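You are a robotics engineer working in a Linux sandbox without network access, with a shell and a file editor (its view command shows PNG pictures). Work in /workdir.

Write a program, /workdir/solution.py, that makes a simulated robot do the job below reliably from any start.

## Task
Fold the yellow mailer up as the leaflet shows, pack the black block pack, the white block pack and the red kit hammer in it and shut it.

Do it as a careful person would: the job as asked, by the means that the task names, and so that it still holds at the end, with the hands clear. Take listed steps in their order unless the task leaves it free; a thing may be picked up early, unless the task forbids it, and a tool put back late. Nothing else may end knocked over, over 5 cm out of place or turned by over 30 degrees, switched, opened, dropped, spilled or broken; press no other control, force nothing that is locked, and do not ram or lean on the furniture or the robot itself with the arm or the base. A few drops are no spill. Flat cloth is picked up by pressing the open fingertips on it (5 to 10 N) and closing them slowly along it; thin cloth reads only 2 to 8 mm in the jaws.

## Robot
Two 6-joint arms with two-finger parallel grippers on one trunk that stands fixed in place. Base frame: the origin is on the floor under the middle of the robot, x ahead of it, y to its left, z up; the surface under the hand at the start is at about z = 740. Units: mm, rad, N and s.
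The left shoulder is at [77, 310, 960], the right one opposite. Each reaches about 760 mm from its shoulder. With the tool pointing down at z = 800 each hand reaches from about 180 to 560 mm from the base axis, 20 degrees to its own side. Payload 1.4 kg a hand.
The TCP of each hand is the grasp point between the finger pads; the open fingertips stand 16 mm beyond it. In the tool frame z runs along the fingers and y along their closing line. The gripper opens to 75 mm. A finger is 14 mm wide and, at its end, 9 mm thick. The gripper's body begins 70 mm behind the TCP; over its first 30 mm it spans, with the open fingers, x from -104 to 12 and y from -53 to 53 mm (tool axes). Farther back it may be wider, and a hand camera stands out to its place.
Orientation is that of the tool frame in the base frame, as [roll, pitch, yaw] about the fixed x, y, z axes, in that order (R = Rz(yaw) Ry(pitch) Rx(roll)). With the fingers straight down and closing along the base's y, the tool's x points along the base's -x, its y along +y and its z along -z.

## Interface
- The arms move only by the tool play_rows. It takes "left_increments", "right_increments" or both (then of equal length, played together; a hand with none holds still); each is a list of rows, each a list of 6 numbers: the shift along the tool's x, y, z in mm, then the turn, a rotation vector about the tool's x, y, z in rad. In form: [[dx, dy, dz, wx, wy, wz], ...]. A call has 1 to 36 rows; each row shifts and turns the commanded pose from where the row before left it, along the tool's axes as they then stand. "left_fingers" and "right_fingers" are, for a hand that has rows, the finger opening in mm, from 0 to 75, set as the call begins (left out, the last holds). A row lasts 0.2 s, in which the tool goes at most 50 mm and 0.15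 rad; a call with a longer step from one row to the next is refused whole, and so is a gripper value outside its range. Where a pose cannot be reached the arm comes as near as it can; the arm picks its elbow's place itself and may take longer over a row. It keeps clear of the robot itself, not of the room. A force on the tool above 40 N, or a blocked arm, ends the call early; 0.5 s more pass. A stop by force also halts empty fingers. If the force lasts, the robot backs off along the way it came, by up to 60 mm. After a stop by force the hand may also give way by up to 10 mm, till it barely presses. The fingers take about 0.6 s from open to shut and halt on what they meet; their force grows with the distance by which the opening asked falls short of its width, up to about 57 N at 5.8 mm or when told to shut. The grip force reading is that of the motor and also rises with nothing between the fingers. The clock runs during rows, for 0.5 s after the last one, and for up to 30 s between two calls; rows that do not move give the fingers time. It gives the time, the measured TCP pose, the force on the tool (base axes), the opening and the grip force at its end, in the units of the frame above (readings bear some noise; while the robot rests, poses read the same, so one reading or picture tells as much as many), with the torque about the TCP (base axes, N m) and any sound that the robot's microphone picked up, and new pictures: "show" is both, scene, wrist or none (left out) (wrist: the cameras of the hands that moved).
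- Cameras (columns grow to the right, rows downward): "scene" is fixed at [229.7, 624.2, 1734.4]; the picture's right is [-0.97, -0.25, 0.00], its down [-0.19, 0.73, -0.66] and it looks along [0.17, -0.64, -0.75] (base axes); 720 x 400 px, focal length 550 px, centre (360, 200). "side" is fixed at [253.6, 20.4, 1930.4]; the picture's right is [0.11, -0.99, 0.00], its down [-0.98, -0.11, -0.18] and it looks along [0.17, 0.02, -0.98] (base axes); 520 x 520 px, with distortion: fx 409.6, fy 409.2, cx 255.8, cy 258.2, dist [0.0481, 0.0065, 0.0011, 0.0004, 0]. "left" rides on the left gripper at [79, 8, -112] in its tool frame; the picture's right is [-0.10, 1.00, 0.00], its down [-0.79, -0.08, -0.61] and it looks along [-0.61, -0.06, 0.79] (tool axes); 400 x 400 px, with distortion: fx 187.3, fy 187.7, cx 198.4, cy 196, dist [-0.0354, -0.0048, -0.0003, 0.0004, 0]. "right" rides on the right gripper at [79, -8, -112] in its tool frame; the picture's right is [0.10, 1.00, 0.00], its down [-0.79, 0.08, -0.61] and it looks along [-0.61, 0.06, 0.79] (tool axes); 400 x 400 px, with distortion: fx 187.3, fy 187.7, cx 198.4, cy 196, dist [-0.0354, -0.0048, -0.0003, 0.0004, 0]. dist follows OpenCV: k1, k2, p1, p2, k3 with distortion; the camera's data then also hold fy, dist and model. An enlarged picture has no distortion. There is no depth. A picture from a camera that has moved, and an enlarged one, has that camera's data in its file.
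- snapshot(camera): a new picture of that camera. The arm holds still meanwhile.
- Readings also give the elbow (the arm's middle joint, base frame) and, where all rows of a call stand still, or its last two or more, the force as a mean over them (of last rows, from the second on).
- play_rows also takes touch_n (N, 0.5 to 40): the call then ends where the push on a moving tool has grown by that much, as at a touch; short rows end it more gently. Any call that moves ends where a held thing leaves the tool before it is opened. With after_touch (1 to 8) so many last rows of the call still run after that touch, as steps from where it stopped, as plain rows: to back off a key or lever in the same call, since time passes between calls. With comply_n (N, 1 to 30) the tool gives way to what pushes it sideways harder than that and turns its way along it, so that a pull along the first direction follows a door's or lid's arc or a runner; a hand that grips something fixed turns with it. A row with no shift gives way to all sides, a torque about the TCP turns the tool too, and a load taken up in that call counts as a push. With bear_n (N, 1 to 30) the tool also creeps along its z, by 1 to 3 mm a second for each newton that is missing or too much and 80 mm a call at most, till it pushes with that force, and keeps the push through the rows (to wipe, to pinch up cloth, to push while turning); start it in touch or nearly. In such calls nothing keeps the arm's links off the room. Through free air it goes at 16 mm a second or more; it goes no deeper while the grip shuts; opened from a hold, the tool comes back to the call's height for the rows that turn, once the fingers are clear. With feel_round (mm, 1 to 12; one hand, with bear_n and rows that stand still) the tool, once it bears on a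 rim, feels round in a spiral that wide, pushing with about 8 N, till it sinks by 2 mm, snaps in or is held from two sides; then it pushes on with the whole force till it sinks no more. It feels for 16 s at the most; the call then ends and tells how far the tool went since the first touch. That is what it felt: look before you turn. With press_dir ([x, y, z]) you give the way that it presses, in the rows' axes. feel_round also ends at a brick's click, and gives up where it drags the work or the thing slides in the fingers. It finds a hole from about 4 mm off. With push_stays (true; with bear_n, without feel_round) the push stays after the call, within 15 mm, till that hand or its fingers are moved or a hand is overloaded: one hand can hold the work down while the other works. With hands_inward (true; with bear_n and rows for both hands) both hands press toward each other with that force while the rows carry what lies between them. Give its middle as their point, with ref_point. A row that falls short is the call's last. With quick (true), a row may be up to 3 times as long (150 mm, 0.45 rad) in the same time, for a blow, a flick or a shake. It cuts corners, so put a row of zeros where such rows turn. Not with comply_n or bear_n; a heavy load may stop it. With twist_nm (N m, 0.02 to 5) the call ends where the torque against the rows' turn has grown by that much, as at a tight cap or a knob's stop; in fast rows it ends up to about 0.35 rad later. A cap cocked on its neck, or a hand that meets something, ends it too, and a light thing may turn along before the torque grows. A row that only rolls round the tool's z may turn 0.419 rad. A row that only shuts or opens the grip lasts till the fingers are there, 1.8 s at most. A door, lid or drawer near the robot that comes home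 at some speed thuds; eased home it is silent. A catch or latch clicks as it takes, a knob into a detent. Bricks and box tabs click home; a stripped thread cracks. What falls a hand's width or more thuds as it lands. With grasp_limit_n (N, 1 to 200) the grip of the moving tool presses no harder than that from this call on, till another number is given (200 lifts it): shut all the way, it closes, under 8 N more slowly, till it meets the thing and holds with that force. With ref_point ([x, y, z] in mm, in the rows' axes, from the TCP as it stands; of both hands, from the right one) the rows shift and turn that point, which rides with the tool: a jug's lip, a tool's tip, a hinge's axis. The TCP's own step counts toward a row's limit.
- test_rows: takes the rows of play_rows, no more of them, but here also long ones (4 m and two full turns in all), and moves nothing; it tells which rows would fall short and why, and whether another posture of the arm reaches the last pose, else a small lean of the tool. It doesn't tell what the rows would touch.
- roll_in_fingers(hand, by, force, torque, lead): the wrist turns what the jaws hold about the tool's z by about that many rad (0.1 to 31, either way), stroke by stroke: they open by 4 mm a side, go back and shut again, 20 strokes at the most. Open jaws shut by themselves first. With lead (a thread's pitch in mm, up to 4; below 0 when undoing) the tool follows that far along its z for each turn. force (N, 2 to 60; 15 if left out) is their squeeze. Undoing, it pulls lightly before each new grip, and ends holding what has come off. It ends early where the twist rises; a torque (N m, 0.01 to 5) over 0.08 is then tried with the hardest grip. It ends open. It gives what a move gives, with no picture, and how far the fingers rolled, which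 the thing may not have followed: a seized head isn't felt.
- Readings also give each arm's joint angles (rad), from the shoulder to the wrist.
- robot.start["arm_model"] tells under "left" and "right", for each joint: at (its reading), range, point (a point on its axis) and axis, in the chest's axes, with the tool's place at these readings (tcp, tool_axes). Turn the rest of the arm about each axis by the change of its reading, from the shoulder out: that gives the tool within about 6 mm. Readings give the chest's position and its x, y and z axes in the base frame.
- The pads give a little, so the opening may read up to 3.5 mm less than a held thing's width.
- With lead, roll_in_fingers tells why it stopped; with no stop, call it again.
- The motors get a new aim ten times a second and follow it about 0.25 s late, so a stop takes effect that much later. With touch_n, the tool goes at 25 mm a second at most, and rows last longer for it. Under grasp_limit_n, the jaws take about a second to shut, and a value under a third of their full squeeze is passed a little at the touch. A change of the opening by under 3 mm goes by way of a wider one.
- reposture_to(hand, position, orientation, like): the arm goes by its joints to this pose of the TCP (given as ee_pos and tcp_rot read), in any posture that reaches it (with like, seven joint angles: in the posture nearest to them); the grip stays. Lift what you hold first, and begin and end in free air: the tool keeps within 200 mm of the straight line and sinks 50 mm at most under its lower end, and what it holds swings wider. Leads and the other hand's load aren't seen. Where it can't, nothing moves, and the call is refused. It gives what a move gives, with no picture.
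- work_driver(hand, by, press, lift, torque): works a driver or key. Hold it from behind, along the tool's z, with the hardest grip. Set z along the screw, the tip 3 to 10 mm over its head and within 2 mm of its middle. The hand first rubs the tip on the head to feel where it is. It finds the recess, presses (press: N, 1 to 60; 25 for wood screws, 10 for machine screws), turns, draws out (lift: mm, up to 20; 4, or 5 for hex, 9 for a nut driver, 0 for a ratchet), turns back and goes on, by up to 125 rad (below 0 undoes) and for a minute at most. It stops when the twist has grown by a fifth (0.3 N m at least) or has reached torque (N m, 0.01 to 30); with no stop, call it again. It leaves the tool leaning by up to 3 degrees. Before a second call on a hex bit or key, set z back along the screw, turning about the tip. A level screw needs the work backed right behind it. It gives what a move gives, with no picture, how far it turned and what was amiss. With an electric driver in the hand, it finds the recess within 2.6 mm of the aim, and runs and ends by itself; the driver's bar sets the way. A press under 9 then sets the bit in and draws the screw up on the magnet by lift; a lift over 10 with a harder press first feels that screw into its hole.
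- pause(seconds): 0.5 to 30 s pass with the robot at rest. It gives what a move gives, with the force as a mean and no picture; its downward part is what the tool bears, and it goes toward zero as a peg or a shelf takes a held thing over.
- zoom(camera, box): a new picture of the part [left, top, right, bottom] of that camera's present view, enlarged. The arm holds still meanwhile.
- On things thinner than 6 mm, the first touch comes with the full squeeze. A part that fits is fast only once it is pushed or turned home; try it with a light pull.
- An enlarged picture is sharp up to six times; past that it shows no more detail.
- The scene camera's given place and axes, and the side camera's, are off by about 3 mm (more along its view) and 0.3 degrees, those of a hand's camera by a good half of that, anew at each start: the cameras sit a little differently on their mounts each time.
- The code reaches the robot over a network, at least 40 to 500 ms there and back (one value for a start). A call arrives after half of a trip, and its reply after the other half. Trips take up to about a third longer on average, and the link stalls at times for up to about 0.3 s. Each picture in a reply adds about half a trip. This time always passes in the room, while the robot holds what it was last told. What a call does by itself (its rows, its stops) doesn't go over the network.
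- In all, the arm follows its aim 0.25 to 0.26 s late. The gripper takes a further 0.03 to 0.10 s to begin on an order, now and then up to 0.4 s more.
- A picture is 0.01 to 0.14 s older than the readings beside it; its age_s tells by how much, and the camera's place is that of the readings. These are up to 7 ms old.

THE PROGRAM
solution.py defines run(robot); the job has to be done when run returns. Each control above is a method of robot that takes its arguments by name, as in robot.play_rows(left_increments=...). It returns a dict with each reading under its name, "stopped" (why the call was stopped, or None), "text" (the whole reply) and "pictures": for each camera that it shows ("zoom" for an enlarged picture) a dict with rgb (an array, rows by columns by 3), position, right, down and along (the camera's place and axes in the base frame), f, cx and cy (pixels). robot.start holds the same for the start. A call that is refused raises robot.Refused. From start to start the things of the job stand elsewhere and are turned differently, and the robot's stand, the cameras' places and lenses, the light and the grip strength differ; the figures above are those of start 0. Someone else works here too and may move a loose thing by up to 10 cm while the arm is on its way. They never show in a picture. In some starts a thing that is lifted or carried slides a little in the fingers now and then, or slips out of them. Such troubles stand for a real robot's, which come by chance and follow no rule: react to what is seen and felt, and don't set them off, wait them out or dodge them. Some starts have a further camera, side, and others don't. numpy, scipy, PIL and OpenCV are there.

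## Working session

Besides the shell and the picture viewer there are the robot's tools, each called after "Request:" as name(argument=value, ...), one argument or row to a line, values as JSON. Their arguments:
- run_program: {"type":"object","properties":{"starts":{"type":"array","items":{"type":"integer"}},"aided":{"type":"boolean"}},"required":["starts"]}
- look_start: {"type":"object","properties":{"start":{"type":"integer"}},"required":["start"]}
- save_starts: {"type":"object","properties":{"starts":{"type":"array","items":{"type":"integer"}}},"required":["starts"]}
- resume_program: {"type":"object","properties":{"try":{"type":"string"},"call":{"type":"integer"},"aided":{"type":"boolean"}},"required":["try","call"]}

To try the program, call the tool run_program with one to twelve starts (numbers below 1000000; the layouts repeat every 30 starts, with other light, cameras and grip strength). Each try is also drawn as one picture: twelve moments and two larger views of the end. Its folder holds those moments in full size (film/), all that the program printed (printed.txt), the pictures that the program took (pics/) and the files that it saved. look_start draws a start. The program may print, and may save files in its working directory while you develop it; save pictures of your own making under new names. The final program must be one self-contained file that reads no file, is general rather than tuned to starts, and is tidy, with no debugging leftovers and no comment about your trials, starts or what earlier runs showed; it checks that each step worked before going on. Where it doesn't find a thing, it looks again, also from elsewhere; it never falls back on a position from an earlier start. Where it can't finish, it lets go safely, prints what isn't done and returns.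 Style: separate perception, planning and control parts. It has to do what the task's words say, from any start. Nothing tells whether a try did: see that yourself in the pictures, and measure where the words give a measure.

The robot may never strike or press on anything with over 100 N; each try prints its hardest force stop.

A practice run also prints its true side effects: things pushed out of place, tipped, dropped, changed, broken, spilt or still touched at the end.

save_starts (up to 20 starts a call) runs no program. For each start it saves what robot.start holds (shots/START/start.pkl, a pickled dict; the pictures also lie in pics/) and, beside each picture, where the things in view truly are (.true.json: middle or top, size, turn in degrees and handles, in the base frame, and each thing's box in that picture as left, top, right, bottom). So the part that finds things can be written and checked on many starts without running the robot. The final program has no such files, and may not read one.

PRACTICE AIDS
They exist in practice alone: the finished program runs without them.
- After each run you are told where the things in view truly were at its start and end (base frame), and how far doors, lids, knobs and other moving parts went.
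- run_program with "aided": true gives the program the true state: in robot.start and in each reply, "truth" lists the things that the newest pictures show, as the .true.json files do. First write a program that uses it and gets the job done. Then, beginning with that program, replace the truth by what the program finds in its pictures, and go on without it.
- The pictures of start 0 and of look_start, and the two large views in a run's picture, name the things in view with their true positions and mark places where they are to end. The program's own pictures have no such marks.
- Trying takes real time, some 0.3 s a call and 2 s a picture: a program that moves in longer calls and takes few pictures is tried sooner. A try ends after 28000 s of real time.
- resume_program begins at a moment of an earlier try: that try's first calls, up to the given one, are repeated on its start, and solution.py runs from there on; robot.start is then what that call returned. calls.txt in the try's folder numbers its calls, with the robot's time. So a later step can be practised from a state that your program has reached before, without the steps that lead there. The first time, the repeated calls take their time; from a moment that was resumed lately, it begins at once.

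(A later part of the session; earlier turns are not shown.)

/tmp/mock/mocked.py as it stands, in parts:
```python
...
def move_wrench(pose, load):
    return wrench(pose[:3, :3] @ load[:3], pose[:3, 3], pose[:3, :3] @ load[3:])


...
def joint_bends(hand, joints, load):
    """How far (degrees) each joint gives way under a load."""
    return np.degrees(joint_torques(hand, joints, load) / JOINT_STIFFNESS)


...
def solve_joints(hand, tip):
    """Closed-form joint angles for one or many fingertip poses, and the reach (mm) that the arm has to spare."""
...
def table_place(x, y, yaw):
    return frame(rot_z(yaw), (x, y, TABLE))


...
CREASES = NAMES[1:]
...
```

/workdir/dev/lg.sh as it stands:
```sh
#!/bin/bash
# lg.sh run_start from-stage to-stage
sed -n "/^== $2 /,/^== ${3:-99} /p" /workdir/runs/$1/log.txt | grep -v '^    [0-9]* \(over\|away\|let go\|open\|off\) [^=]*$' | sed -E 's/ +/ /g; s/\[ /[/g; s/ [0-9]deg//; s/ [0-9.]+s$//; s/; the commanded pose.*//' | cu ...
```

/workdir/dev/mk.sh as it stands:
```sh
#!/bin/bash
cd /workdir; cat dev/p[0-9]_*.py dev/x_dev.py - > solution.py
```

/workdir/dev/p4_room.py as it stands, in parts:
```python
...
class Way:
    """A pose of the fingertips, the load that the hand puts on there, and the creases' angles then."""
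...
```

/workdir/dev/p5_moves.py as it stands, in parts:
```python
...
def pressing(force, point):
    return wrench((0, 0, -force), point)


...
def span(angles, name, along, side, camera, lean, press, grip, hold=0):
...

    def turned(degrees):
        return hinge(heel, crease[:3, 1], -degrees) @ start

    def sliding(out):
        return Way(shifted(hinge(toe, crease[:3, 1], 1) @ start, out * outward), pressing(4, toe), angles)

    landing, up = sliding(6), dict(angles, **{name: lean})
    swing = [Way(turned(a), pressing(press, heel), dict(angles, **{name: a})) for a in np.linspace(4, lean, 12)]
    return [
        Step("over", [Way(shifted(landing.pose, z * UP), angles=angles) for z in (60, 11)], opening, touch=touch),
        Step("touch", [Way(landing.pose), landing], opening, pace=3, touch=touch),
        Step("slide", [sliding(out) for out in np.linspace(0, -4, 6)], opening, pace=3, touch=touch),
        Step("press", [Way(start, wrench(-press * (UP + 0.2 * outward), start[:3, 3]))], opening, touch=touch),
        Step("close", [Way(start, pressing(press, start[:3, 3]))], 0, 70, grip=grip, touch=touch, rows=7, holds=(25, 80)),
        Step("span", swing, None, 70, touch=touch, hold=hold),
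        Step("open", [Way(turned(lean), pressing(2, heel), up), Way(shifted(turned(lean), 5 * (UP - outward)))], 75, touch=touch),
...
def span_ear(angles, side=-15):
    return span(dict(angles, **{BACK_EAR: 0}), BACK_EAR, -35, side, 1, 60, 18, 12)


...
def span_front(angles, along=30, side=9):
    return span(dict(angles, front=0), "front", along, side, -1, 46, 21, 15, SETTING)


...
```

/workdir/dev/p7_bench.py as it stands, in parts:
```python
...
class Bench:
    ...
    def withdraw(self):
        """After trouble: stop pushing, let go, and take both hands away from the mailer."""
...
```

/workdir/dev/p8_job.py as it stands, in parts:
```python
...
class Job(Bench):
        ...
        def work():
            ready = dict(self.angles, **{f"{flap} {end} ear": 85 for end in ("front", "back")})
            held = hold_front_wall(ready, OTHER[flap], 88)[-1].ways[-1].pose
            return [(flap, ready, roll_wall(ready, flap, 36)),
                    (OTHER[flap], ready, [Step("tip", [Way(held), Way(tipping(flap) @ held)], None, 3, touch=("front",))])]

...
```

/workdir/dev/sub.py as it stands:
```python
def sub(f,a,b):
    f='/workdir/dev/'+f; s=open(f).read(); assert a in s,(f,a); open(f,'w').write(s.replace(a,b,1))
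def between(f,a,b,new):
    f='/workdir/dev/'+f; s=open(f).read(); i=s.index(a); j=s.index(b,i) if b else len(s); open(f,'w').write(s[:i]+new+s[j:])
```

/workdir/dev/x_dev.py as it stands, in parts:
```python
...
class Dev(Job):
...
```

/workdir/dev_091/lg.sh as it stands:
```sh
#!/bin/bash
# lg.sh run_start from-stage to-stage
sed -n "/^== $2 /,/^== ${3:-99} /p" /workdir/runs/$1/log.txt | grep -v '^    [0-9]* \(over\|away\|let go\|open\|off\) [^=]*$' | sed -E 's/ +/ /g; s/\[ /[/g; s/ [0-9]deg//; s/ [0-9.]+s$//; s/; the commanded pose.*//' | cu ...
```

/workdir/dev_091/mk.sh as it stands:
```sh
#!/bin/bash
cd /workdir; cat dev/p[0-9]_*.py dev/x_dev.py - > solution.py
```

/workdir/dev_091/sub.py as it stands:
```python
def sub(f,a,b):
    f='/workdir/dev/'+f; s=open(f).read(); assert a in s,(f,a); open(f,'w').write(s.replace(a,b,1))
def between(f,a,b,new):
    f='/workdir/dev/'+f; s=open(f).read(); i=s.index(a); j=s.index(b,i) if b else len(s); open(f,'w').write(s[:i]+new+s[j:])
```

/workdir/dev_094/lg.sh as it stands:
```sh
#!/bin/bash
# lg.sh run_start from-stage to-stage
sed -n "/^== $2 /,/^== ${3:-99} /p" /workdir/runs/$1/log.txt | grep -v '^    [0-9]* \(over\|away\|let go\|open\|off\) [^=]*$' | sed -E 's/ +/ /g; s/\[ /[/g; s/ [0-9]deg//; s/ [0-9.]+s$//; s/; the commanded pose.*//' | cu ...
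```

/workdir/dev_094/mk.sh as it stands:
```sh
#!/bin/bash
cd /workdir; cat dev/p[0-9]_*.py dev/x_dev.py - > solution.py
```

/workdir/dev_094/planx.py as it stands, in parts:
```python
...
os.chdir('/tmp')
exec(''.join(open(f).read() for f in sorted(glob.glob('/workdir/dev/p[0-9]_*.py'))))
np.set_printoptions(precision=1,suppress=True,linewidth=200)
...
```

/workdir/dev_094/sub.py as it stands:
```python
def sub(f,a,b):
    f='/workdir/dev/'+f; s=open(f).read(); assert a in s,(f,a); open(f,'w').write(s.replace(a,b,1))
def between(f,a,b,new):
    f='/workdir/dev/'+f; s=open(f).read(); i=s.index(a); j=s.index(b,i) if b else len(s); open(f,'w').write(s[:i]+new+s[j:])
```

```bash
cd /workdir/dev; export OMP_NUM_THREADS=1; (LAST=2 python3 mock.py 8 > /tmp/m8.txt 2>&1 &  LAST=2 python3 mock.py 0 > /tmp/m0.txt 2>&1; wait); grep -h "plan\|place\|TROU\|FAIL\|REACH\|==\|Error" /tmp/m8.txt /tmp/m0.txt | cut -c1-140
```

```text
== 0 finding the mailer call 0 t0 cpu0
== 1 bringing the blank into reach call 2 t4 cpu0
  place (313,-201,10.0) slide 7 1 the arm's softness@span | 6 back@open 2.4s
  place (378,-302,30.0) slide -22 -21 the robot@over | -16 reach@over 22.0s
  place (321,-222,10.0) slide 3 -2 table@swing | -2 table@swing 4.6s
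  place (382,-298,28.0) slide -19 -18 the robot@over | -10 reach@over 18.5s
  place (421,-251,28.0) slide -22 -10 the arm's softness@span | 2 clutter@swing 14.3s
  place (442,-258,32.0) slide -14 -9 the arm's softness@span | -2 reach@close 17.0s
  place (441,-243,32.0) slide -11 -9 the arm's softness@span | 0 reach@span 20.7s
  place (441,-251,32.0) slide -10 -9 the arm's softness@span | 0 reach@close 18.2s
  place (442,-250,32.0) slide -10 -9 the arm's softness@span | 0 reach@close 16.4s
  place (422,-254,30.0) slide -14 -9 the arm's softness@span | 2 reach@close 17.3s
FAILED Unfinished('8 tries fell short') 
== 0 finding the mailer call 0 t0 cpu0
== 1 bringing the blank into reach call 2 t4 cpu0
  place (335,-239,-8.0) slide 30  2.1s
  place (409,-283,28.0) slide 22 -9 the arm's softness@span | -2 reach@over 16.4s
  place (340,-250,16.0) slide 20 -2 table@swing | -2 table@swing 2.4s
  place (409,-283,28.0) slide 68 -9 the arm's softness@span | -2 reach@over 13.9s
  place (409,-283,28.0) slide 68 -9 the arm's softness@span | -2 reach@over 15.2s
  place (409,-283,28.0) slide 68 -9 the arm's softness@span | -2 reach@over 15.4s
  place (409,-283,28.0) slide 68 -9 the arm's softness@span | -2 reach@over 15.1s
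  place (409,-283,28.0) slide 68 -9 the arm's softness@span | -2 reach@over 15.0s
  place (409,-283,28.0) slide 68 -9 the arm's softness@span | -2 reach@over 14.7s
  place (409,-283,28.0) slide 68 -9 the arm's softness@span | -2 reach@over 15.0s
FAILED Unfinished('8 tries fell short') 
```

```bash
cd /workdir/dev; python3 - <<'E'
import sys; sys.path.insert(0,'/workdir/dev')
from sub import *
sub('p5_moves.py','''    swing = [Way(turned(a), pressing(press, heel), dict(angles, **{name: a})) for a in np.linspace(4, lean, 12)]''','''    swing = [Way(turned(a), pressing(np.interp(a, (12, 32), (press, 14)), heel), dict(angles, **{name: a}))
             for a in np.linspace(4, lean, 12)]''')
import glob
exec(''.join(open(f).read() for f in sorted(glob.glob('/workdir/dev/p[0-9]_*.py'))))
np.set_printoptions(precision=1,suppress=True,linewidth=150)
A=dict.fromkeys(CREASES,0)
for st,pl in ((span_front(A),table_place(410,-260,28)),(span_front(A),table_place(420,-220,28)),(span_ear(A),table_place(335,-240,-8)),(span_ear(A),table_place(420,-240,-8))):
  W=[w for s in st[3:6] for w in s.ways]
  j=solve_joints('right',pl@np.array([w.pose for w in W]))[0]
  b=joint_bends('right',j,np.array([move_wrench(pl,w.load) for w in W])); print(abs(b).max(1),abs(b).argmax(1))
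E
```

```text
[ 4.3  3.9  4.4  4.4  4.4  4.1  3.9  4.8  5.9  6.7  7.7  9.  10.2 11.4] [3 1 1 1 1 1 1 3 3 3 3 3 3 3]
[ 4.7  4.   4.5  4.5  4.6  4.3  4.   5.1  6.1  7.   8.   9.3 10.5 11.7] [3 1 1 1 1 1 1 3 3 3 3 3 3 3]
[5.6 5.3 5.1 5.1 5.  4.7 4.4 4.6 4.8 5.5 6.5 7.4 8.2 8.8] [1 1 1 1 1 1 1 3 3 4 4 4 4 4]
[6.6 6.3 6.1 6.1 6.  5.6 5.3 4.9 4.7 5.6 6.6 7.5 8.2 8.8] [1 1 1 1 1 1 1 1 1 4 4 4 4 4]
```

```bash
cd /workdir/dev; ./mk.sh <<'E'
def run(robot):
    d=Dev(robot); d.verbose=2; d.work(0,0)
    if d.stage<1: return
    f=d.fold; d.fold=lambda name,least,*a: None if least==72 else f(name,least,*a); d.work(1,2); d.withdraw()
E
```

```text
(no output)
```

Request:
run_program(
  starts=[60,68,74,79,76,98],
  aided=true,
)

```text
start 60: the program ran to its end; ended at 311 s after 135 calls; force stops 0; side effects: none; picture: runs/099_start60/film.png
truly, at the start (base frame, mm): yellow mailer middle [383.0, -214.0, 741.0], turned -98.0 degrees; black block pack middle [414.0, 159.0, 756.0], turned -121.0 degrees; yellow mailer inside top [386.0, -214.0, 743.0], turned -98.0 degrees; white block pack middle [490.0, 122.0, 756.0], turned -118.0 degrees; red kit hammer middle [605.0, 66.0, 756.0], turned -26.0 degrees; black two-by-six brick middle [374.0, 441.0, 746.0], turned -91.0 degrees; black two-by-six brick middle [324.0, 438.0, 746.0], turned 92.0 degrees; yellow two-by-two brick middle [423.0, 453.0, 746.0], turned 95.0 degrees; white base plate middle [379.0, 580.0, 742.0], turned -88.0 degrees; black two-by-four brick middle [425.0, 395.0, 746.0], turned 86.0 degrees; black two-by-four brick middle [374.0, 364.0, 746.0], turned 88.0 degrees; black two-by-four brick middle [323.0, 362.0, 746.0], turned -90.0 degrees; yellow mailer front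 wall middle [282.0, -199.0, 741.0], turned to 0.0 degrees (shut 90.0, open 0.0); black two-by-four brick middle [420.0, 329.0, 746.0], turned -88.0 degrees; yellow mailer left front ear middle [302.0, -66.0, 741.0], turned to -0.0 degrees (shut 90.0, open 0.0); yellow mailer left outer wall middle [403.0, -71.0, 741.0], turned to 0.0 degrees (shut 90.0, open 0.0)
truly, at the end (base frame, mm): yellow mailer middle [414.0, -264.0, 742.0], turned -62.0 degrees; black block pack middle [414.0, 159.0, 756.0], turned -121.0 degrees; yellow mailer inside top [417.0, -262.0, 743.0], turned -62.0 degrees; white block pack middle [490.0, 122.0, 756.0], turned -118.0 degrees; red kit hammer middle [605.0, 66.0, 756.0], turned -26.0 degrees; yellow mailer right front ear middle [397.0, -425.0, 767.0], turned to 0.0 degrees (shut 90.0, open 0.0); black two-by-four brick middle [323.0, 362.0, 746.0], turned -90.0 degrees; black two-by-four brick middle [374.0, 364.0, 746.0], turned 88.0 degrees; black two-by-four brick middle [420.0, 329.0, 746.0], turned -88.0 degrees; black two-by-four brick middle [425.0, 395.0, 746.0], turned 86.0 degrees; yellow mailer front wall middle [334.0, -306.0, 767.0], turned to 47.3 degrees (shut 90.0, open 0.0); yellow mailer right wall top middle [499.0, -426.0, 742.0], turned to -0.0 degrees (shut 90.0, open 0.0); yellow mailer right outer wall middle [481.0, -392.0, 742.0], turned to 0.5 degrees (shut 90.0, open 0.0); yellow mailer right inner wall middle [517.0, -460.0, 742.0], turned to 0.0 degrees (shut 90.0, open 0.0); folded yellow t-shirt middle [420.0, -755.0, 771.0], turned -89.0 degrees; folded yellow t-shirt middle [430.0, -750.0, 750.0], turned -91.0 degrees
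truly, parts that move: yellow mailer front wall turns from 90 (shut) to 0 (open) degrees: 0 at the start, 0 to 64 on the way, 47.3 at the end; yellow mailer left front ear turns from 90 (shut) to 0 (open) degrees: -0 at the start, -0 to 0.1 on the way, 0.1 at the end; yellow mailer left outer wall turns from 90 (shut) to 0 (open) degrees: 0 at the start, 0 to 0.1 on the way, 0 at the end; yellow mailer back wall turns from 90 (shut) to 0 (open) degrees: -0 at the start, -0.2 to 0.7 on the way, -0 at the end; yellow mailer right inner wall turns from 90 (shut) to 0 (open) degrees: 0 at the start, 0 to 0 on the way, 0 at the end; yellow mailer right wall top turns from 90 (shut) to 0 (open) degrees: 0 at the start, 0 to 0 on the way, -0 at the end; yellow mailer right outer wall turns from 90 (shut) to 0 (open) degrees: 0 at the start, 0 to 0.6 on the way, 0.5 at the end; yellow mailer right front ear turns from 90 (shut) to 0 (open) degrees: -0 at the start, -0 to -0 on the way, 0 at the end

start 68: the program ran to its end; ended at 308 s after 139 calls; force stops 0; side effects: none; picture: runs/099_start68/film.png
truly, at the start (base frame, mm): yellow mailer middle [317.0, -217.0, 741.0], turned -80.0 degrees; black block pack middle [452.0, 41.0, 756.0], turned -14.0 degrees; yellow mailer inside top [321.0, -216.0, 743.0], turned -80.0 degrees; white block pack middle [465.0, 124.0, 756.0], turned -11.0 degrees; red kit hammer middle [485.0, 251.0, 756.0], turned 81.0 degrees; yellow mailer back wall middle [418.0, -199.0, 741.0], turned to -0.0 degrees (shut 90.0, open 0.0); yellow mailer left back ear middle [393.0, -66.0, 741.0], turned to 0.0 degrees (shut 90.0, open 0.0); yellow mailer lid middle [517.0, -182.0, 741.0], turned to 0.0 degrees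 (shut 90.0, open 0.0); yellow mailer left inner wall middle [279.0, 1.0, 741.0], turned to 0.0 degrees (shut 90.0, open 0.0); yellow mailer left outer wall middle [292.0, -75.0, 741.0], turned to 0.0 degrees (shut 90.0, open 0.0); yellow mailer right back ear middle [440.0, -332.0, 741.0], turned to 0.0 degrees (shut 90.0, open 0.0); yellow mailer left wall top middle [285.0, -37.0, 741.0], turned to 0.0 degrees (shut 90.0, open 0.0); yellow mailer front wall middle [217.0, -234.0, 741.0], turned to 0.0 degrees (shut 90.0, open 0.0); yellow mailer left lid wing middle [496.0, -60.0, 741.0], turned to 0.0 degrees (shut 90.0, open 0.0); yellow mailer right outer wall middle [342.0, -359.0, 741.0], turned to 0.0 degrees (shut 90.0, open 0.0); yellow mailer right lid wing middle [539.0, -303.0, 741.0], turned to 0.0 degrees (shut 90.0, open 0.0)
truly, at the end (base frame, mm): yellow mailer middle [419.0, -209.0, 742.0], turned -61.0 degrees; black block pack middle [452.0, 41.0, 756.0], turned -14.0 degrees; yellow mailer inside top [422.0, -207.0, 743.0], turned -61.0 degrees; white block pack middle [465.0, 124.0, 756.0], turned -11.0 degrees; red kit hammer middle [485.0, 251.0, 756.0], turned 81.0 degrees; black two-by-four brick middle [326.0, 395.0, 746.0], turned 86.0 degrees; black two-by-six brick middle [274.0, 441.0, 746.0], turned -91.0 degrees; yellow two-by-two brick middle [323.0, 453.0, 746.0], turned 95.0 degrees; yellow mailer right front ear middle [407.0, -371.0, 767.0], turned to 0.1 degrees (shut 90.0, open 0.0); yellow mailer front wall middle [340.0, -254.0, 767.0], turned to 47.1 degrees (shut 90.0, open 0.0); yellow mailer right inner wall middle [527.0, -402.0, 742.0], turned to 0.0 degrees (shut 90.0, open 0.0); yellow mailer right wall top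 middle [509.0, -368.0, 742.0], turned to 0.0 degrees (shut 90.0, open 0.0); white base plate middle [280.0, 579.0, 742.0], turned -88.0 degrees; yellow mailer right outer wall middle [490.0, -335.0, 742.0], turned to 0.3 degrees (shut 90.0, open 0.0); folded yellow t-shirt middle [320.0, -755.0, 771.0], turned -89.0 degrees; folded yellow t-shirt middle [330.0, -751.0, 750.0], turned -91.0 degrees
truly, parts that move: yellow mailer back wall turns from 90 (shut) to 0 (open) degrees: -0 at the start, -0 to 85.7 on the way, 29.7 at the end; yellow mailer left back ear turns from 90 (shut) to 0 (open) degrees: 0 at the start, 0 to 80 on the way, 38 at the end; yellow mailer lid turns from 90 (shut) to 0 (open) degrees: 0 at the start, -0.9 to 0.1 on the way, -0.8 at the end; yellow mailer left inner wall turns from 90 (shut) to 0 (open) degrees: 0 at the start, -0.1 to 0 on the way, -0.1 at the end; yellow mailer left outer wall turns from 90 (shut) to 0 (open) degrees: 0 at the start, 0 to 0.2 on the way, 0.1 at the end; yellow mailer right back ear turns from 90 (shut) to 0 (open) degrees: 0 at the start, 0 to 0 on the way, 0 at the end; yellow mailer left wall top turns from 90 (shut) to 0 (open) degrees: 0 at the start, -0.1 to 0 on the way, -0.1 at the end; yellow mailer front wall turns from 90 (shut) to 0 (open) degrees: 0 at the start, 0 to 63.5 on the way, 47.1 at the end

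start 74: the program ran to its end; ended at 343 s after 133 calls; force stops 0; side effects: none; picture: runs/099_start74/film.png
truly, at the start (base frame, mm): yellow mailer middle [405.0, -179.0, 741.0], turned -104.0 degrees; black block pack middle [580.0, 197.0, 756.0], turned 95.0 degrees; yellow mailer inside top [409.0, -180.0, 743.0], turned -104.0 degrees; white block pack middle [496.0, 182.0, 756.0], turned 98.0 degrees; red kit hammer middle [370.0, 160.0, 756.0], turned -170.0 degrees; yellow mailer front wall middle [307.0, -154.0, 741.0], turned to 0.0 degrees (shut 90.0, open 0.0); yellow mailer left front ear middle [341.0, -24.0, 741.0], turned to -0.0 degrees (shut 90.0, open 0.0); black two-by-six brick middle [324.0, 488.0, 746.0], turned 92.0 degrees; black two-by-four brick middle [324.0, 412.0, 746.0], turned -90.0 degrees; yellow mailer left outer wall middle [441.0, -40.0, 741.0], turned to 0.0 degrees (shut 90.0, open 0.0); yellow mailer right front ear middle [274.0, -285.0, 741.0], turned to -0.0 degrees (shut 90.0, open 0.0); black two-by-six brick middle [374.0, 491.0, 746.0], turned -91.0 degrees; black two-by-four brick middle [374.0, 414.0, 746.0], turned 88.0 degrees; yellow mailer left wall top middle [451.0, -2.0, 741.0], turned to 0.0 degrees (shut 90.0, open 0.0); black two-by-four brick middle [426.0, 445.0, 746.0], turned 86.0 degrees; yellow mailer right outer wall middle [370.0, -319.0, 741.0], turned to 0.0 degrees (shut 90.0, open 0.0)
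truly, at the end (base frame, mm): yellow mailer middle [437.0, -250.0, 741.0], turned -61.0 degrees; black block pack middle [580.0, 197.0, 756.0], turned 95.0 degrees; yellow mailer inside top [441.0, -248.0, 743.0], turned -61.0 degrees; white block pack middle [496.0, 182.0, 756.0], turned 98.0 degrees; red kit hammer middle [370.0, 160.0, 756.0], turned -170.0 degrees; black two-by-four brick middle [324.0, 412.0, 746.0], turned -90.0 degrees; black two-by-four brick middle [374.0, 414.0, 746.0], turned 88.0 degrees; yellow mailer right front ear middle [424.0, -412.0, 767.0], turned to 0.1 degrees (shut 90.0, open 0.0); black two-by-four brick middle [420.0, 379.0, 746.0], turned -88.0 degrees; black two-by-four brick middle [426.0, 445.0, 746.0], turned 86.0 degrees; black two-by-six brick middle [324.0, 488.0, 746.0], turned 92.0 degrees; black two-by-six brick middle [374.0, 491.0, 746.0], turned -91.0 degrees; yellow two-by-two brick middle [423.0, 503.0, 746.0], turned 95.0 degrees; yellow mailer front wall middle [358.0, -294.0, 767.0], turned to 46.9 degrees (shut 90.0, open 0.0); folded yellow t-shirt middle [420.0, -705.0, 771.0], turned -89.0 degrees; yellow mailer right wall top middle [526.0, -410.0, 742.0], turned to 0.0 degrees (shut 90.0, open 0.0)
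truly, parts that move: yellow mailer front wall turns from 90 (shut) to 0 (open) degrees: 0 at the start, 0 to 63.8 on the way, 46.9 at the end; yellow mailer left front ear turns from 90 (shut) to 0 (open) degrees: -0 at the start, -0 to 0.1 on the way, 0 at the end; yellow mailer left outer wall turns from 90 (shut) to 0 (open) degrees: 0 at the start, 0 to 0.1 on the way, 0 at the end; yellow mailer right front ear turns from 90 (shut) to 0 (open) degrees: -0 at the start, -0 to 0.1 on the way, 0.1 at the end; yellow mailer left wall top turns from 90 (shut) to 0 (open) degrees: 0 at the start, 0 to 0 on the way, 0 at the end; yellow mailer right outer wall turns from 90 (shut) to 0 (open) degrees: 0 at the start, 0 to 0.7 on the way, 0.4 at the end; yellow mailer right inner wall turns from 90 (shut) to 0 (open) degrees: 0 at the start, 0 to 0 on the way, 0 at the end; yellow mailer right wall top turns from 90 (shut) to 0 (open) degrees: 0 at the start, 0 to 0 on the way, 0 at the end

start 79: the program ran to its end; ended at 334 s after 140 calls; force stops 0; side effects: none; picture: runs/099_start79/film.png
truly, at the start (base frame, mm): yellow mailer middle [343.0, -207.0, 741.0], turned -74.0 degrees; black block pack middle [531.0, 364.0, 756.0], turned 160.0 degrees; yellow mailer inside top [346.0, -205.0, 743.0], turned -74.0 degrees; white block pack middle [509.0, 282.0, 756.0], turned 163.0 degrees; red kit hammer middle [476.0, 158.0, 756.0], turned -105.0 degrees; yellow mailer left outer wall middle [303.0, -68.0, 741.0], turned to 0.0 degrees (shut 90.0, open 0.0); yellow mailer left wall top middle [292.0, -31.0, 741.0], turned to 0.0 degrees (shut 90.0, open 0.0); yellow mailer left front ear middle [208.0, -105.0, 741.0], turned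 to -0.0 degrees (shut 90.0, open 0.0); yellow mailer left inner wall middle [281.0, 6.0, 741.0], turned to 0.0 degrees (shut 90.0, open 0.0); order board middle [498.0, 243.0, 744.0], turned 165.0 degrees; yellow mailer left back ear middle [402.0, -49.0, 741.0], turned to 0.0 degrees (shut 90.0, open 0.0); yellow mailer front wall middle [245.0, -235.0, 741.0], turned to 0.0 degrees (shut 90.0, open 0.0); yellow mailer back wall middle [441.0, -178.0, 741.0], turned to -0.0 degrees (shut 90.0, open 0.0); black two-by-four brick middle [320.0, 429.0, 746.0], turned -88.0 degrees; yellow mailer left lid wing middle [503.0, -31.0, 741.0], turned to 0.0 degrees (shut 90.0, open 0.0); black two-by-four brick middle [274.0, 464.0, 746.0], turned 88.0 degrees
truly, at the end (base frame, mm): yellow mailer middle [401.0, -235.0, 741.0], turned -62.0 degrees; black block pack middle [531.0, 364.0, 756.0], turned 160.0 degrees; yellow mailer inside top [405.0, -233.0, 743.0], turned -62.0 degrees; white block pack middle [509.0, 282.0, 756.0], turned 163.0 degrees; red kit hammer middle [476.0, 158.0, 756.0], turned -105.0 degrees; yellow mailer right front ear middle [384.0, -396.0, 767.0], turned to 0.1 degrees (shut 90.0, open 0.0); black two-by-four brick middle [320.0, 429.0, 746.0], turned -88.0 degrees; folded yellow t-shirt middle [320.0, -655.0, 771.0], turned -89.0 degrees; black two-by-four brick middle [274.0, 464.0, 746.0], turned 88.0 degrees; black two-by-four brick middle [325.0, 495.0, 746.0], turned 86.0 degrees; folded yellow t-shirt middle [330.0, -651.0, 750.0], turned -91.0 degrees; black two-by-four brick middle [223.0, 462.0, 746.0], turned -90.0 degrees; black two-by-six brick middle [274.0, 541.0, 746.0], turned -91.0 degrees; yellow mailer right wall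 top middle [486.0, -397.0, 742.0], turned to -0.0 degrees (shut 90.0, open 0.0); yellow mailer right inner wall middle [503.0, -431.0, 742.0], turned to -0.0 degrees (shut 90.0, open 0.0); yellow mailer front wall middle [321.0, -276.0, 767.0], turned to 47.0 degrees (shut 90.0, open 0.0)
truly, parts that move: yellow mailer left outer wall turns from 90 (shut) to 0 (open) degrees: 0 at the start, 0 to 0.2 on the way, 0.1 at the end; yellow mailer left wall top turns from 90 (shut) to 0 (open) degrees: 0 at the start, 0 to 0 on the way, -0 at the end; yellow mailer left front ear turns from 90 (shut) to 0 (open) degrees: -0 at the start, -0 to 0.2 on the way, 0.2 at the end; yellow mailer left inner wall turns from 90 (shut) to 0 (open) degrees: 0 at the start, -0.1 to 0 on the way, -0.1 at the end; yellow mailer left back ear turns from 90 (shut) to 0 (open) degrees: 0 at the start, 0 to 66.9 on the way, 38.8 at the end; yellow mailer front wall turns from 90 (shut) to 0 (open) degrees: 0 at the start, 0 to 62.2 on the way, 47 at the end; yellow mailer back wall turns from 90 (shut) to 0 (open) degrees: -0 at the start, -0.1 to 86.8 on the way, 30.5 at the end; yellow mailer left lid wing turns from 90 (shut) to 0 (open) degrees: 0 at the start, 0 to 0.1 on the way, 0.1 at the end

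start 76: the program ran to its end; ended at 338 s after 135 calls; force stops 0; side effects: none; picture: runs/099_start76/film.png
truly, at the start (base frame, mm): yellow mailer middle [385.0, -174.0, 741.0], turned -106.0 degrees; black block pack middle [544.0, 378.0, 756.0], turned 158.0 degrees; yellow mailer inside top [389.0, -175.0, 743.0], turned -106.0 degrees; white block pack middle [520.0, 296.0, 756.0], turned 161.0 degrees; red kit hammer middle [482.0, 174.0, 756.0], turned -107.0 degrees; black two-by-six brick middle [324.0, 541.0, 746.0], turned -91.0 degrees; black two-by-six brick middle [274.0, 538.0, 746.0], turned 92.0 degrees; yellow two-by-two brick middle [373.0, 553.0, 746.0], turned 95.0 degrees; yellow mailer left front ear middle [326.0, -16.0, 741.0], turned to -0.0 degrees (shut 90.0, open 0.0); yellow mailer front wall middle [287.0, -146.0, 741.0], turned to 0.0 degrees (shut 90.0, open 0.0); black two-by-four brick middle [324.0, 464.0, 746.0], turned 88.0 degrees; black two-by-four brick middle [376.0, 495.0, 746.0], turned 86.0 degrees; black two-by-four brick middle [274.0, 462.0, 746.0], turned -90.0 degrees; white base plate middle [330.0, 679.0, 742.0], turned -88.0 degrees; black two-by-four brick middle [370.0, 429.0, 746.0], turned -88.0 degrees; yellow mailer left outer wall middle [425.0, -36.0, 741.0], turned to 0.0 degrees (shut 90.0, open 0.0)
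truly, at the end (base frame, mm): yellow mailer middle [410.0, -215.0, 742.0], turned -58.0 degrees; black block pack middle [544.0, 378.0, 756.0], turned 158.0 degrees; yellow mailer inside top [414.0, -212.0, 743.0], turned -58.0 degrees; white block pack middle [520.0, 296.0, 756.0], turned 161.0 degrees; red kit hammer middle [482.0, 174.0, 756.0], turned -107.0 degrees; black two-by-four brick middle [370.0, 429.0, 746.0], turned -88.0 degrees; yellow mailer right front ear middle [404.0, -377.0, 766.0], turned to 0.0 degrees (shut 90.0, open 0.0); black two-by-four brick middle [324.0, 464.0, 746.0], turned 88.0 degrees; black two-by-four brick middle [274.0, 462.0, 746.0], turned -90.0 degrees; folded yellow t-shirt middle [370.0, -655.0, 771.0], turned -89.0 degrees; black two-by-four brick middle [376.0, 495.0, 746.0], turned 86.0 degrees; folded yellow t-shirt middle [380.0, -651.0, 750.0], turned -91.0 degrees; black two-by-six brick middle [324.0, 541.0, 746.0], turned -91.0 degrees; black two-by-six brick middle [274.0, 538.0, 746.0], turned 92.0 degrees; yellow two-by-two brick middle [373.0, 553.0, 746.0], turned 95.0 degrees; order board middle [508.0, 258.0, 744.0], turned 163.0 degrees
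truly, parts that move: yellow mailer left front ear turns from 90 (shut) to 0 (open) degrees: -0 at the start, -0 to -0 on the way, 0 at the end; yellow mailer front wall turns from 90 (shut) to 0 (open) degrees: 0 at the start, 0 to 63.2 on the way, 46.9 at the end; yellow mailer left outer wall turns from 90 (shut) to 0 (open) degrees: 0 at the start, 0 to 0.1 on the way, -0 at the end; yellow mailer right outer wall turns from 90 (shut) to 0 (open) degrees: 0 at the start, 0 to 0.7 on the way, 0.5 at the end; yellow mailer back wall turns from 90 (shut) to 0 (open) degrees: -0 at the start, -0.3 to 0.7 on the way, -0 at the end; yellow mailer right inner wall turns from 90 (shut) to 0 (open) degrees: 0 at the start, -0.1 to 0 on the way, -0.1 at the end; yellow mailer right wall top turns from 90 (shut) to 0 (open) degrees: 0 at the start, -0.1 to 0 on the way, -0 at the end; yellow mailer right back ear turns from 90 (shut) to 0 (open) degrees: 0 at the start, 0 to 1 on the way, 1 at the end

start 98: the program ran to its end; ended at 334 s after 136 calls; force stops 0; side effects: none; picture: runs/099_start98/film.png
truly, at the start (base frame, mm): yellow mailer middle [317.0, -217.0, 741.0], turned -80.0 degrees; black block pack middle [452.0, 41.0, 756.0], turned -14.0 degrees; yellow mailer inside top [321.0, -216.0, 743.0], turned -80.0 degrees; white block pack middle [465.0, 125.0, 756.0], turned -10.0 degrees; red kit hammer middle [485.0, 251.0, 756.0], turned 81.0 degrees; black two-by-six brick middle [274.0, 441.0, 746.0], turned -91.0 degrees; yellow two-by-two brick middle [323.0, 453.0, 746.0], turned 95.0 degrees; black two-by-six brick middle [224.0, 438.0, 746.0], turned 92.0 degrees; black two-by-four brick middle [325.0, 395.0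, 746.0], turned 86.0 degrees; black two-by-four brick middle [274.0, 364.0, 746.0], turned 88.0 degrees; black two-by-four brick middle [223.0, 362.0, 746.0], turned -90.0 degrees; white base plate middle [279.0, 580.0, 742.0], turned -88.0 degrees; black two-by-four brick middle [320.0, 329.0, 746.0], turned -88.0 degrees; yellow mailer left outer wall middle [292.0, -75.0, 741.0], turned to 0.0 degrees (shut 90.0, open 0.0); yellow mailer left wall top middle [286.0, -37.0, 741.0], turned to 0.0 degrees (shut 90.0, open 0.0); yellow mailer left back ear middle [393.0, -66.0, 741.0], turned to 0.0 degrees (shut 90.0, open 0.0)
truly, at the end (base frame, mm): yellow mailer middle [415.0, -214.0, 742.0], turned -62.0 degrees; black block pack middle [452.0, 41.0, 756.0], turned -14.0 degrees; yellow mailer inside top [418.0, -212.0, 743.0], turned -62.0 degrees; white block pack middle [465.0, 125.0, 756.0], turned -10.0 degrees; red kit hammer middle [485.0, 251.0, 756.0], turned 81.0 degrees; black two-by-four brick middle [320.0, 329.0, 746.0], turned -88.0 degrees; black two-by-four brick middle [325.0, 395.0, 746.0], turned 86.0 degrees; black two-by-four brick middle [274.0, 364.0, 746.0], turned 88.0 degrees; black two-by-four brick middle [223.0, 362.0, 746.0], turned -90.0 degrees; yellow mailer right front ear middle [400.0, -375.0, 767.0], turned to 0.2 degrees (shut 90.0, open 0.0); yellow mailer right inner wall middle [519.0, -409.0, 742.0], turned to -0.0 degrees (shut 90.0, open 0.0); yellow mailer right wall top middle [501.0, -375.0, 742.0], turned to -0.0 degrees (shut 90.0, open 0.0); yellow mailer front wall middle [335.0, -257.0, 767.0], turned to 46.9 degrees (shut 90.0, open 0.0); yellow mailer right outer wall middle [483.0, -341.0, 742.0], turned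 to 0.4 degrees (shut 90.0, open 0.0); white base plate middle [279.0, 580.0, 742.0], turned -88.0 degrees; folded yellow t-shirt middle [320.0, -755.0, 771.0], turned -89.0 degrees
truly, parts that move: yellow mailer left outer wall turns from 90 (shut) to 0 (open) degrees: 0 at the start, 0 to 0.5 on the way, -0 at the end; yellow mailer left wall top turns from 90 (shut) to 0 (open) degrees: 0 at the start, 0 to 0 on the way, 0 at the end; yellow mailer left back ear turns from 90 (shut) to 0 (open) degrees: 0 at the start, 0 to 67.3 on the way, 38.6 at the end; yellow mailer back wall turns from 90 (shut) to 0 (open) degrees: -0 at the start, -0.2 to 85.8 on the way, 29.6 at the end; yellow mailer right back ear turns from 90 (shut) to 0 (open) degrees: 0 at the start, 0 to 0.2 on the way, 0.2 at the end; yellow mailer right outer wall turns from 90 (shut) to 0 (open) degrees: 0 at the start, 0 to 0.8 on the way, 0.4 at the end; yellow mailer right inner wall turns from 90 (shut) to 0 (open) degrees: 0 at the start, 0 to 0 on the way, -0 at the end; yellow mailer right wall top turns from 90 (shut) to 0 (open) degrees: 0 at the start, 0 to 0 on the way, -0 at the end
```

```bash
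cd /workdir/runs; for s in 60 68 74 79 76 98; do echo "## $s"; ../dev/lg.sh 099_start$s 1 3 | grep -v "plan\|place\|^EXP" | grep "press r\|close r\|span\|TROUB\|FAIL\|open\|look\|==" | cut -c1-110; done
```

```text
## 60
== 1 bringing the blank into reach call 64 t121 cpu15
 67 press r [0 0 1] err [0 0 -2] w 0.0 
73 t144 look r (355,-238,-7.1) 0.91 d(0,-2,0.3)
 80 press r [99 133 -1] err [-2 -2 -2] w 67.9 
 81 close r [101 136 0] err [-1 1 -1] w 63.8 
 82 span r [101 115 23] err [-1 -2 -12] w 39.7 lbe=22
88 t172 look r (354,-246,-7.4) 0.92 d(0,-0,0.0) lbe=22[22]
 92 close r [95 149 21] err [0 1 9] w 13.5 lbe=27
103 t221 look l (410,-268,26.7) 0.90 d(-3,0,0.1) lbe=48[48]
== 2 folding up the front wall call 103 t221 cpu42
 111 press r [-102 -58 1] err [-1 2 -1] w 74.8 
 112 close r [-105 -58 0] err [-4 2 -1] w 69.1 
 114 span r [-93 -57 29] err [-4 3 -3] w 60.0 F=46
 115 open r [-90 -60 40] err [-6 0 2] w 75.1 F=23
120 t272 look r (414,-266,26.9) 0.89 d(1,-1,0.4) F=21[23]
 124 close r [-107 -31 23] err [10 -4 9] w 15.8 F=31 M(7,-2,1.6)
134 t305 look l (412,-268,27.2) 0.89 d(-2,-0,-0.4) F=47[47]
== end call 134 t305 cpu51
## 68
== 1 bringing the blank into reach call 62 t108 cpu15
 69 press r [94 135 -2] err [-8 0 -3] w 68.1 
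 70 close r [95 137 -1] err [-6 2 -2] w 62.5 
 71 span r [94 111 18] err [-7 -5 -17] w 30.5 lbe=15
77 t139 look r (317,-225,8.8) 0.94 d(-2,-1,-0.2) lbe=15[15]
 84 press r [94 135 -2] err [-7 0 -3] w 67.3 
 85 close r [95 138 -1] err [-6 3 -2] w 59.0 
 86 span r [96 116 30] err [-6 0 -5] w 45.9 lbe=80
 87 open r [97 114 43] err [-5 2 3] w 75.1 lbe=38
92 t169 look r (318,-227,8.7) 0.92 d(-1,0,-0.3) lbe=39[38]
107 t221 look l (413,-218,27.1) 0.89 d(0,-0,0.1) B=32[32]
== 2 folding up the front wall call 107 t221 cpu40
 115 press r [-101 -25 0] err [0 0 -2] w 75.1 M(-0,0,0.9)
 116 close r [-106 -24 -1] err [-4 1 -3] w 70.6 
 118 span r [-93 -25 28] err [-4 0 -4] w 58.5 F=47
 119 open r [-87 -28 39] err [-3 -3 2] w 75.2 F=24
124 t267 look r (424,-212,27.6) 0.88 d(1,0,-0.4) F=22[24]
 128 close r [-105 -66 22] err [10 -5 8] w 15.5 F=32 M(7,-0,2.4)
138 t301 look l (422,-212,28.4) 0.85 d(0,-0,0.4) F=46[47]
== end call 138 t301 cpu49
## 74
== 1 bringing the blank into reach call 62 t126 cpu14
 65 press r [0 -1 2] err [0 -1 -1] w 0.0 
71 t152 look r (357,-226,-12.0) 0.93 d(-1,-2,0.7)
 78 press r [100 134 -1] err [-2 -1 -2] w 68.0 
 79 close r [100 136 -1] err [-2 1 -2] w 64.1 
 80 span r [101 118 30] err [-1 1 -5] w 51.6 lbe=60 M(1,-3,-0.7)
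 81 open r [100 115 45] err [-2 3 4] w 74.8 lbe=28 M(-0,-6,-0.7)
86 t186 look r (356,-232,-12.1) 0.93 d(0,-0,0.6) lbe=29[28]
 90 close r [95 142 27] err [1 -2 13] w 12.8 lbe=40
101 t242 look l (416,-262,26.7) 0.90 d(-2,-0,0.4) lbe=49[48]
== 2 folding up the front wall call 101 t242 cpu42
 109 press r [-101 -42 1] err [0 -2 -1] w 75.1 M(-2,-1,1.6)
 110 close r [-105 -43 0] err [-3 -3 -1] w 69.5 
 112 span r [-93 -42 29] err [-4 -2 -3] w 61.0 F=46
 113 open r [-86 -44 41] err [-2 -4 4] w 74.9 F=23
118 t297 look r (430,-255,28.2) 0.85 d(1,1,-0.0) F=22[23]
 122 close r [-107 -40 24] err [9 -6 10] w 14.6 F=30 M(6,-4,1.0)
132 t337 look l (428,-256,28.6) 0.86 d(0,0,0.4) F=47[47]
== end call 132 t337 cpu51
## 79
== 1 bringing the blank into reach call 64 t113 cpu15
 71 press r [97 135 0] err [-5 1 -1] w 68.1 
 72 close r [98 137 0] err [-4 2 -1] w 62.5 
 73 span r [98 119 31] err [-3 3 -5] w 52.6 lbe=60
 74 open r [99 115 44] err [-3 3 4] w 74.9 lbe=26
79 t147 look r (341,-207,16.1) 0.90 d(1,-0,-0.2) lbe=26[26]
 83 close r [96 145 18] err [2 0 5] w 16.0 
94 t202 look l (326,-235,10.8) 0.88 d(-1,-1,-0.4) lbe=48[48]
108 t244 look l (400,-233,26.6) 0.85 d(-0,-1,-0.6) B=32[33] lbe=39[39]
== 2 folding up the front wall call 108 t244 cpu58
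 116 press r [-102 -58 0] err [0 2 -2] w 74.7 
 117 close r [-105 -57 -1] err [-4 3 -2] w 70.1 
 119 span r [-93 -58 28] err [-4 2 -4] w 61.1 F=46
 120 open r [-89 -60 38] err [-4 0 1] w 75.0 F=23
125 t292 look r (404,-231,27.0) 0.89 d(2,-1,-0.2) F=22[23]
 129 close r [-108 -63 22] err [8 -3 8] w 15.7 F=31 M(5,-1,2.2)
139 t326 look l (398,-232,27.6) 0.80 d(0,-0,-0.7) F=47[47]
== end call 139 t326 cpu68
## 76
== 1 bringing the blank into reach call 64 t123 cpu15
 67 press r [1 1 1] err [1 1 -2] w 0.2 
73 t150 look r (353,-221,-13.2) 0.92 d(-1,-2,-0.1)
 80 press r [100 134 -1] err [-2 -1 -2] w 66.8 
 81 close r [101 135 0] err [0 1 -2] w 61.5 
 82 span r [101 119 31] err [-1 2 -5] w 49.9 lbe=60
 83 open r [101 114 44] err [0 2 3] w 74.7 lbe=27 M(1,-2,0.1)
88 t184 look r (352,-226,-13.3) 0.92 d(-0,-0,-0.2) lbe=27[27]
 92 close r [96 143 23] err [1 -1 10] w 14.4 lbe=33
103 t244 look l (406,-216,31.1) 0.87 d(1,-1,0.1) lbe=49[48]
== 2 folding up the front wall call 103 t244 cpu42
 111 press r [-103 -45 0] err [-2 0 -1] w 75.1 
 112 close r [-106 -45 0] err [-5 0 -1] w 72.9 
 114 span r [-94 -45 29] err [-5 0 -3] w 61.1 F=47
 115 open r [-88 -46 39] err [-4 -1 2] w 74.9 F=24
120 t294 look r (407,-215,31.1) 0.88 d(-1,-1,0.2) F=23[24]
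 124 close r [-110 -54 20] err [5 -6 6] w 18.2 F=28 M(3,-1,0.8)
134 t332 look l (408,-215,31.6) 0.93 d(0,-0,-0.3) F=47[47]
== end call 134 t332 cpu51
## 98
== 1 bringing the blank into reach call 60 t109 cpu15
 67 press r [93 133 -2] err [-8 -1 -4] w 68.1 
 68 close r [96 136 -1] err [-6 2 -2] w 62.1 
 69 span r [96 117 32] err [-5 1 -4] w 47.0 lbe=60
 70 open r [97 114 44] err [-4 2 3] w 74.5 lbe=26 M(-1,-5,-0.0)
75 t140 look r (318,-225,9.0) 0.94 d(-1,-1,-0.2) lbe=26[26]
 79 close r [95 143 20] err [0 -2 7] w 15.0 lbe=32
90 t196 look l (323,-227,9.9) 0.92 d(-1,-1,-0.4) lbe=49[48]
104 t243 look l (411,-218,26.2) 0.89 d(-2,-0,-0.1) B=32[32] lbe=39[39]
== 2 folding up the front wall call 104 t243 cpu59
 112 press r [-101 -36 0] err [0 -1 -2] w 74.6 M(-3,-0,1.1)
 113 close r [-105 -36 -1] err [-4 -1 -3] w 71.7 
 115 span r [-93 -36 27] err [-4 -1 -5] w 61.3 F=46
 116 open r [-86 -37 38] err [-2 -2 0] w 75.0 F=23
121 t290 look r (419,-214,26.8) 0.86 d(1,1,-0.4) F=23[23]
 125 close r [-108 -70 22] err [8 -5 8] w 15.8 F=30 M(4,-0,1.4)
135 t329 look l (417,-216,27.5) 0.83 d(-0,1,0.2) F=47[47]
== end call 135 t329 cpu69
```

```bash
cd /workdir/dev; sed -i 's/BACK_EAR, -35, side, 1, 60, 18, 12)/BACK_EAR, -35, side, 1, 60, 19, 13)/' p5_moves.py; ./mk.sh <<'E'
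def run(robot):
    d=Dev(robot); d.verbose=2; d.work(0,12); d.withdraw()
E
rm -rf ../dev_100; cp -r ../dev ../dev_100
```

```text
(no output)
```

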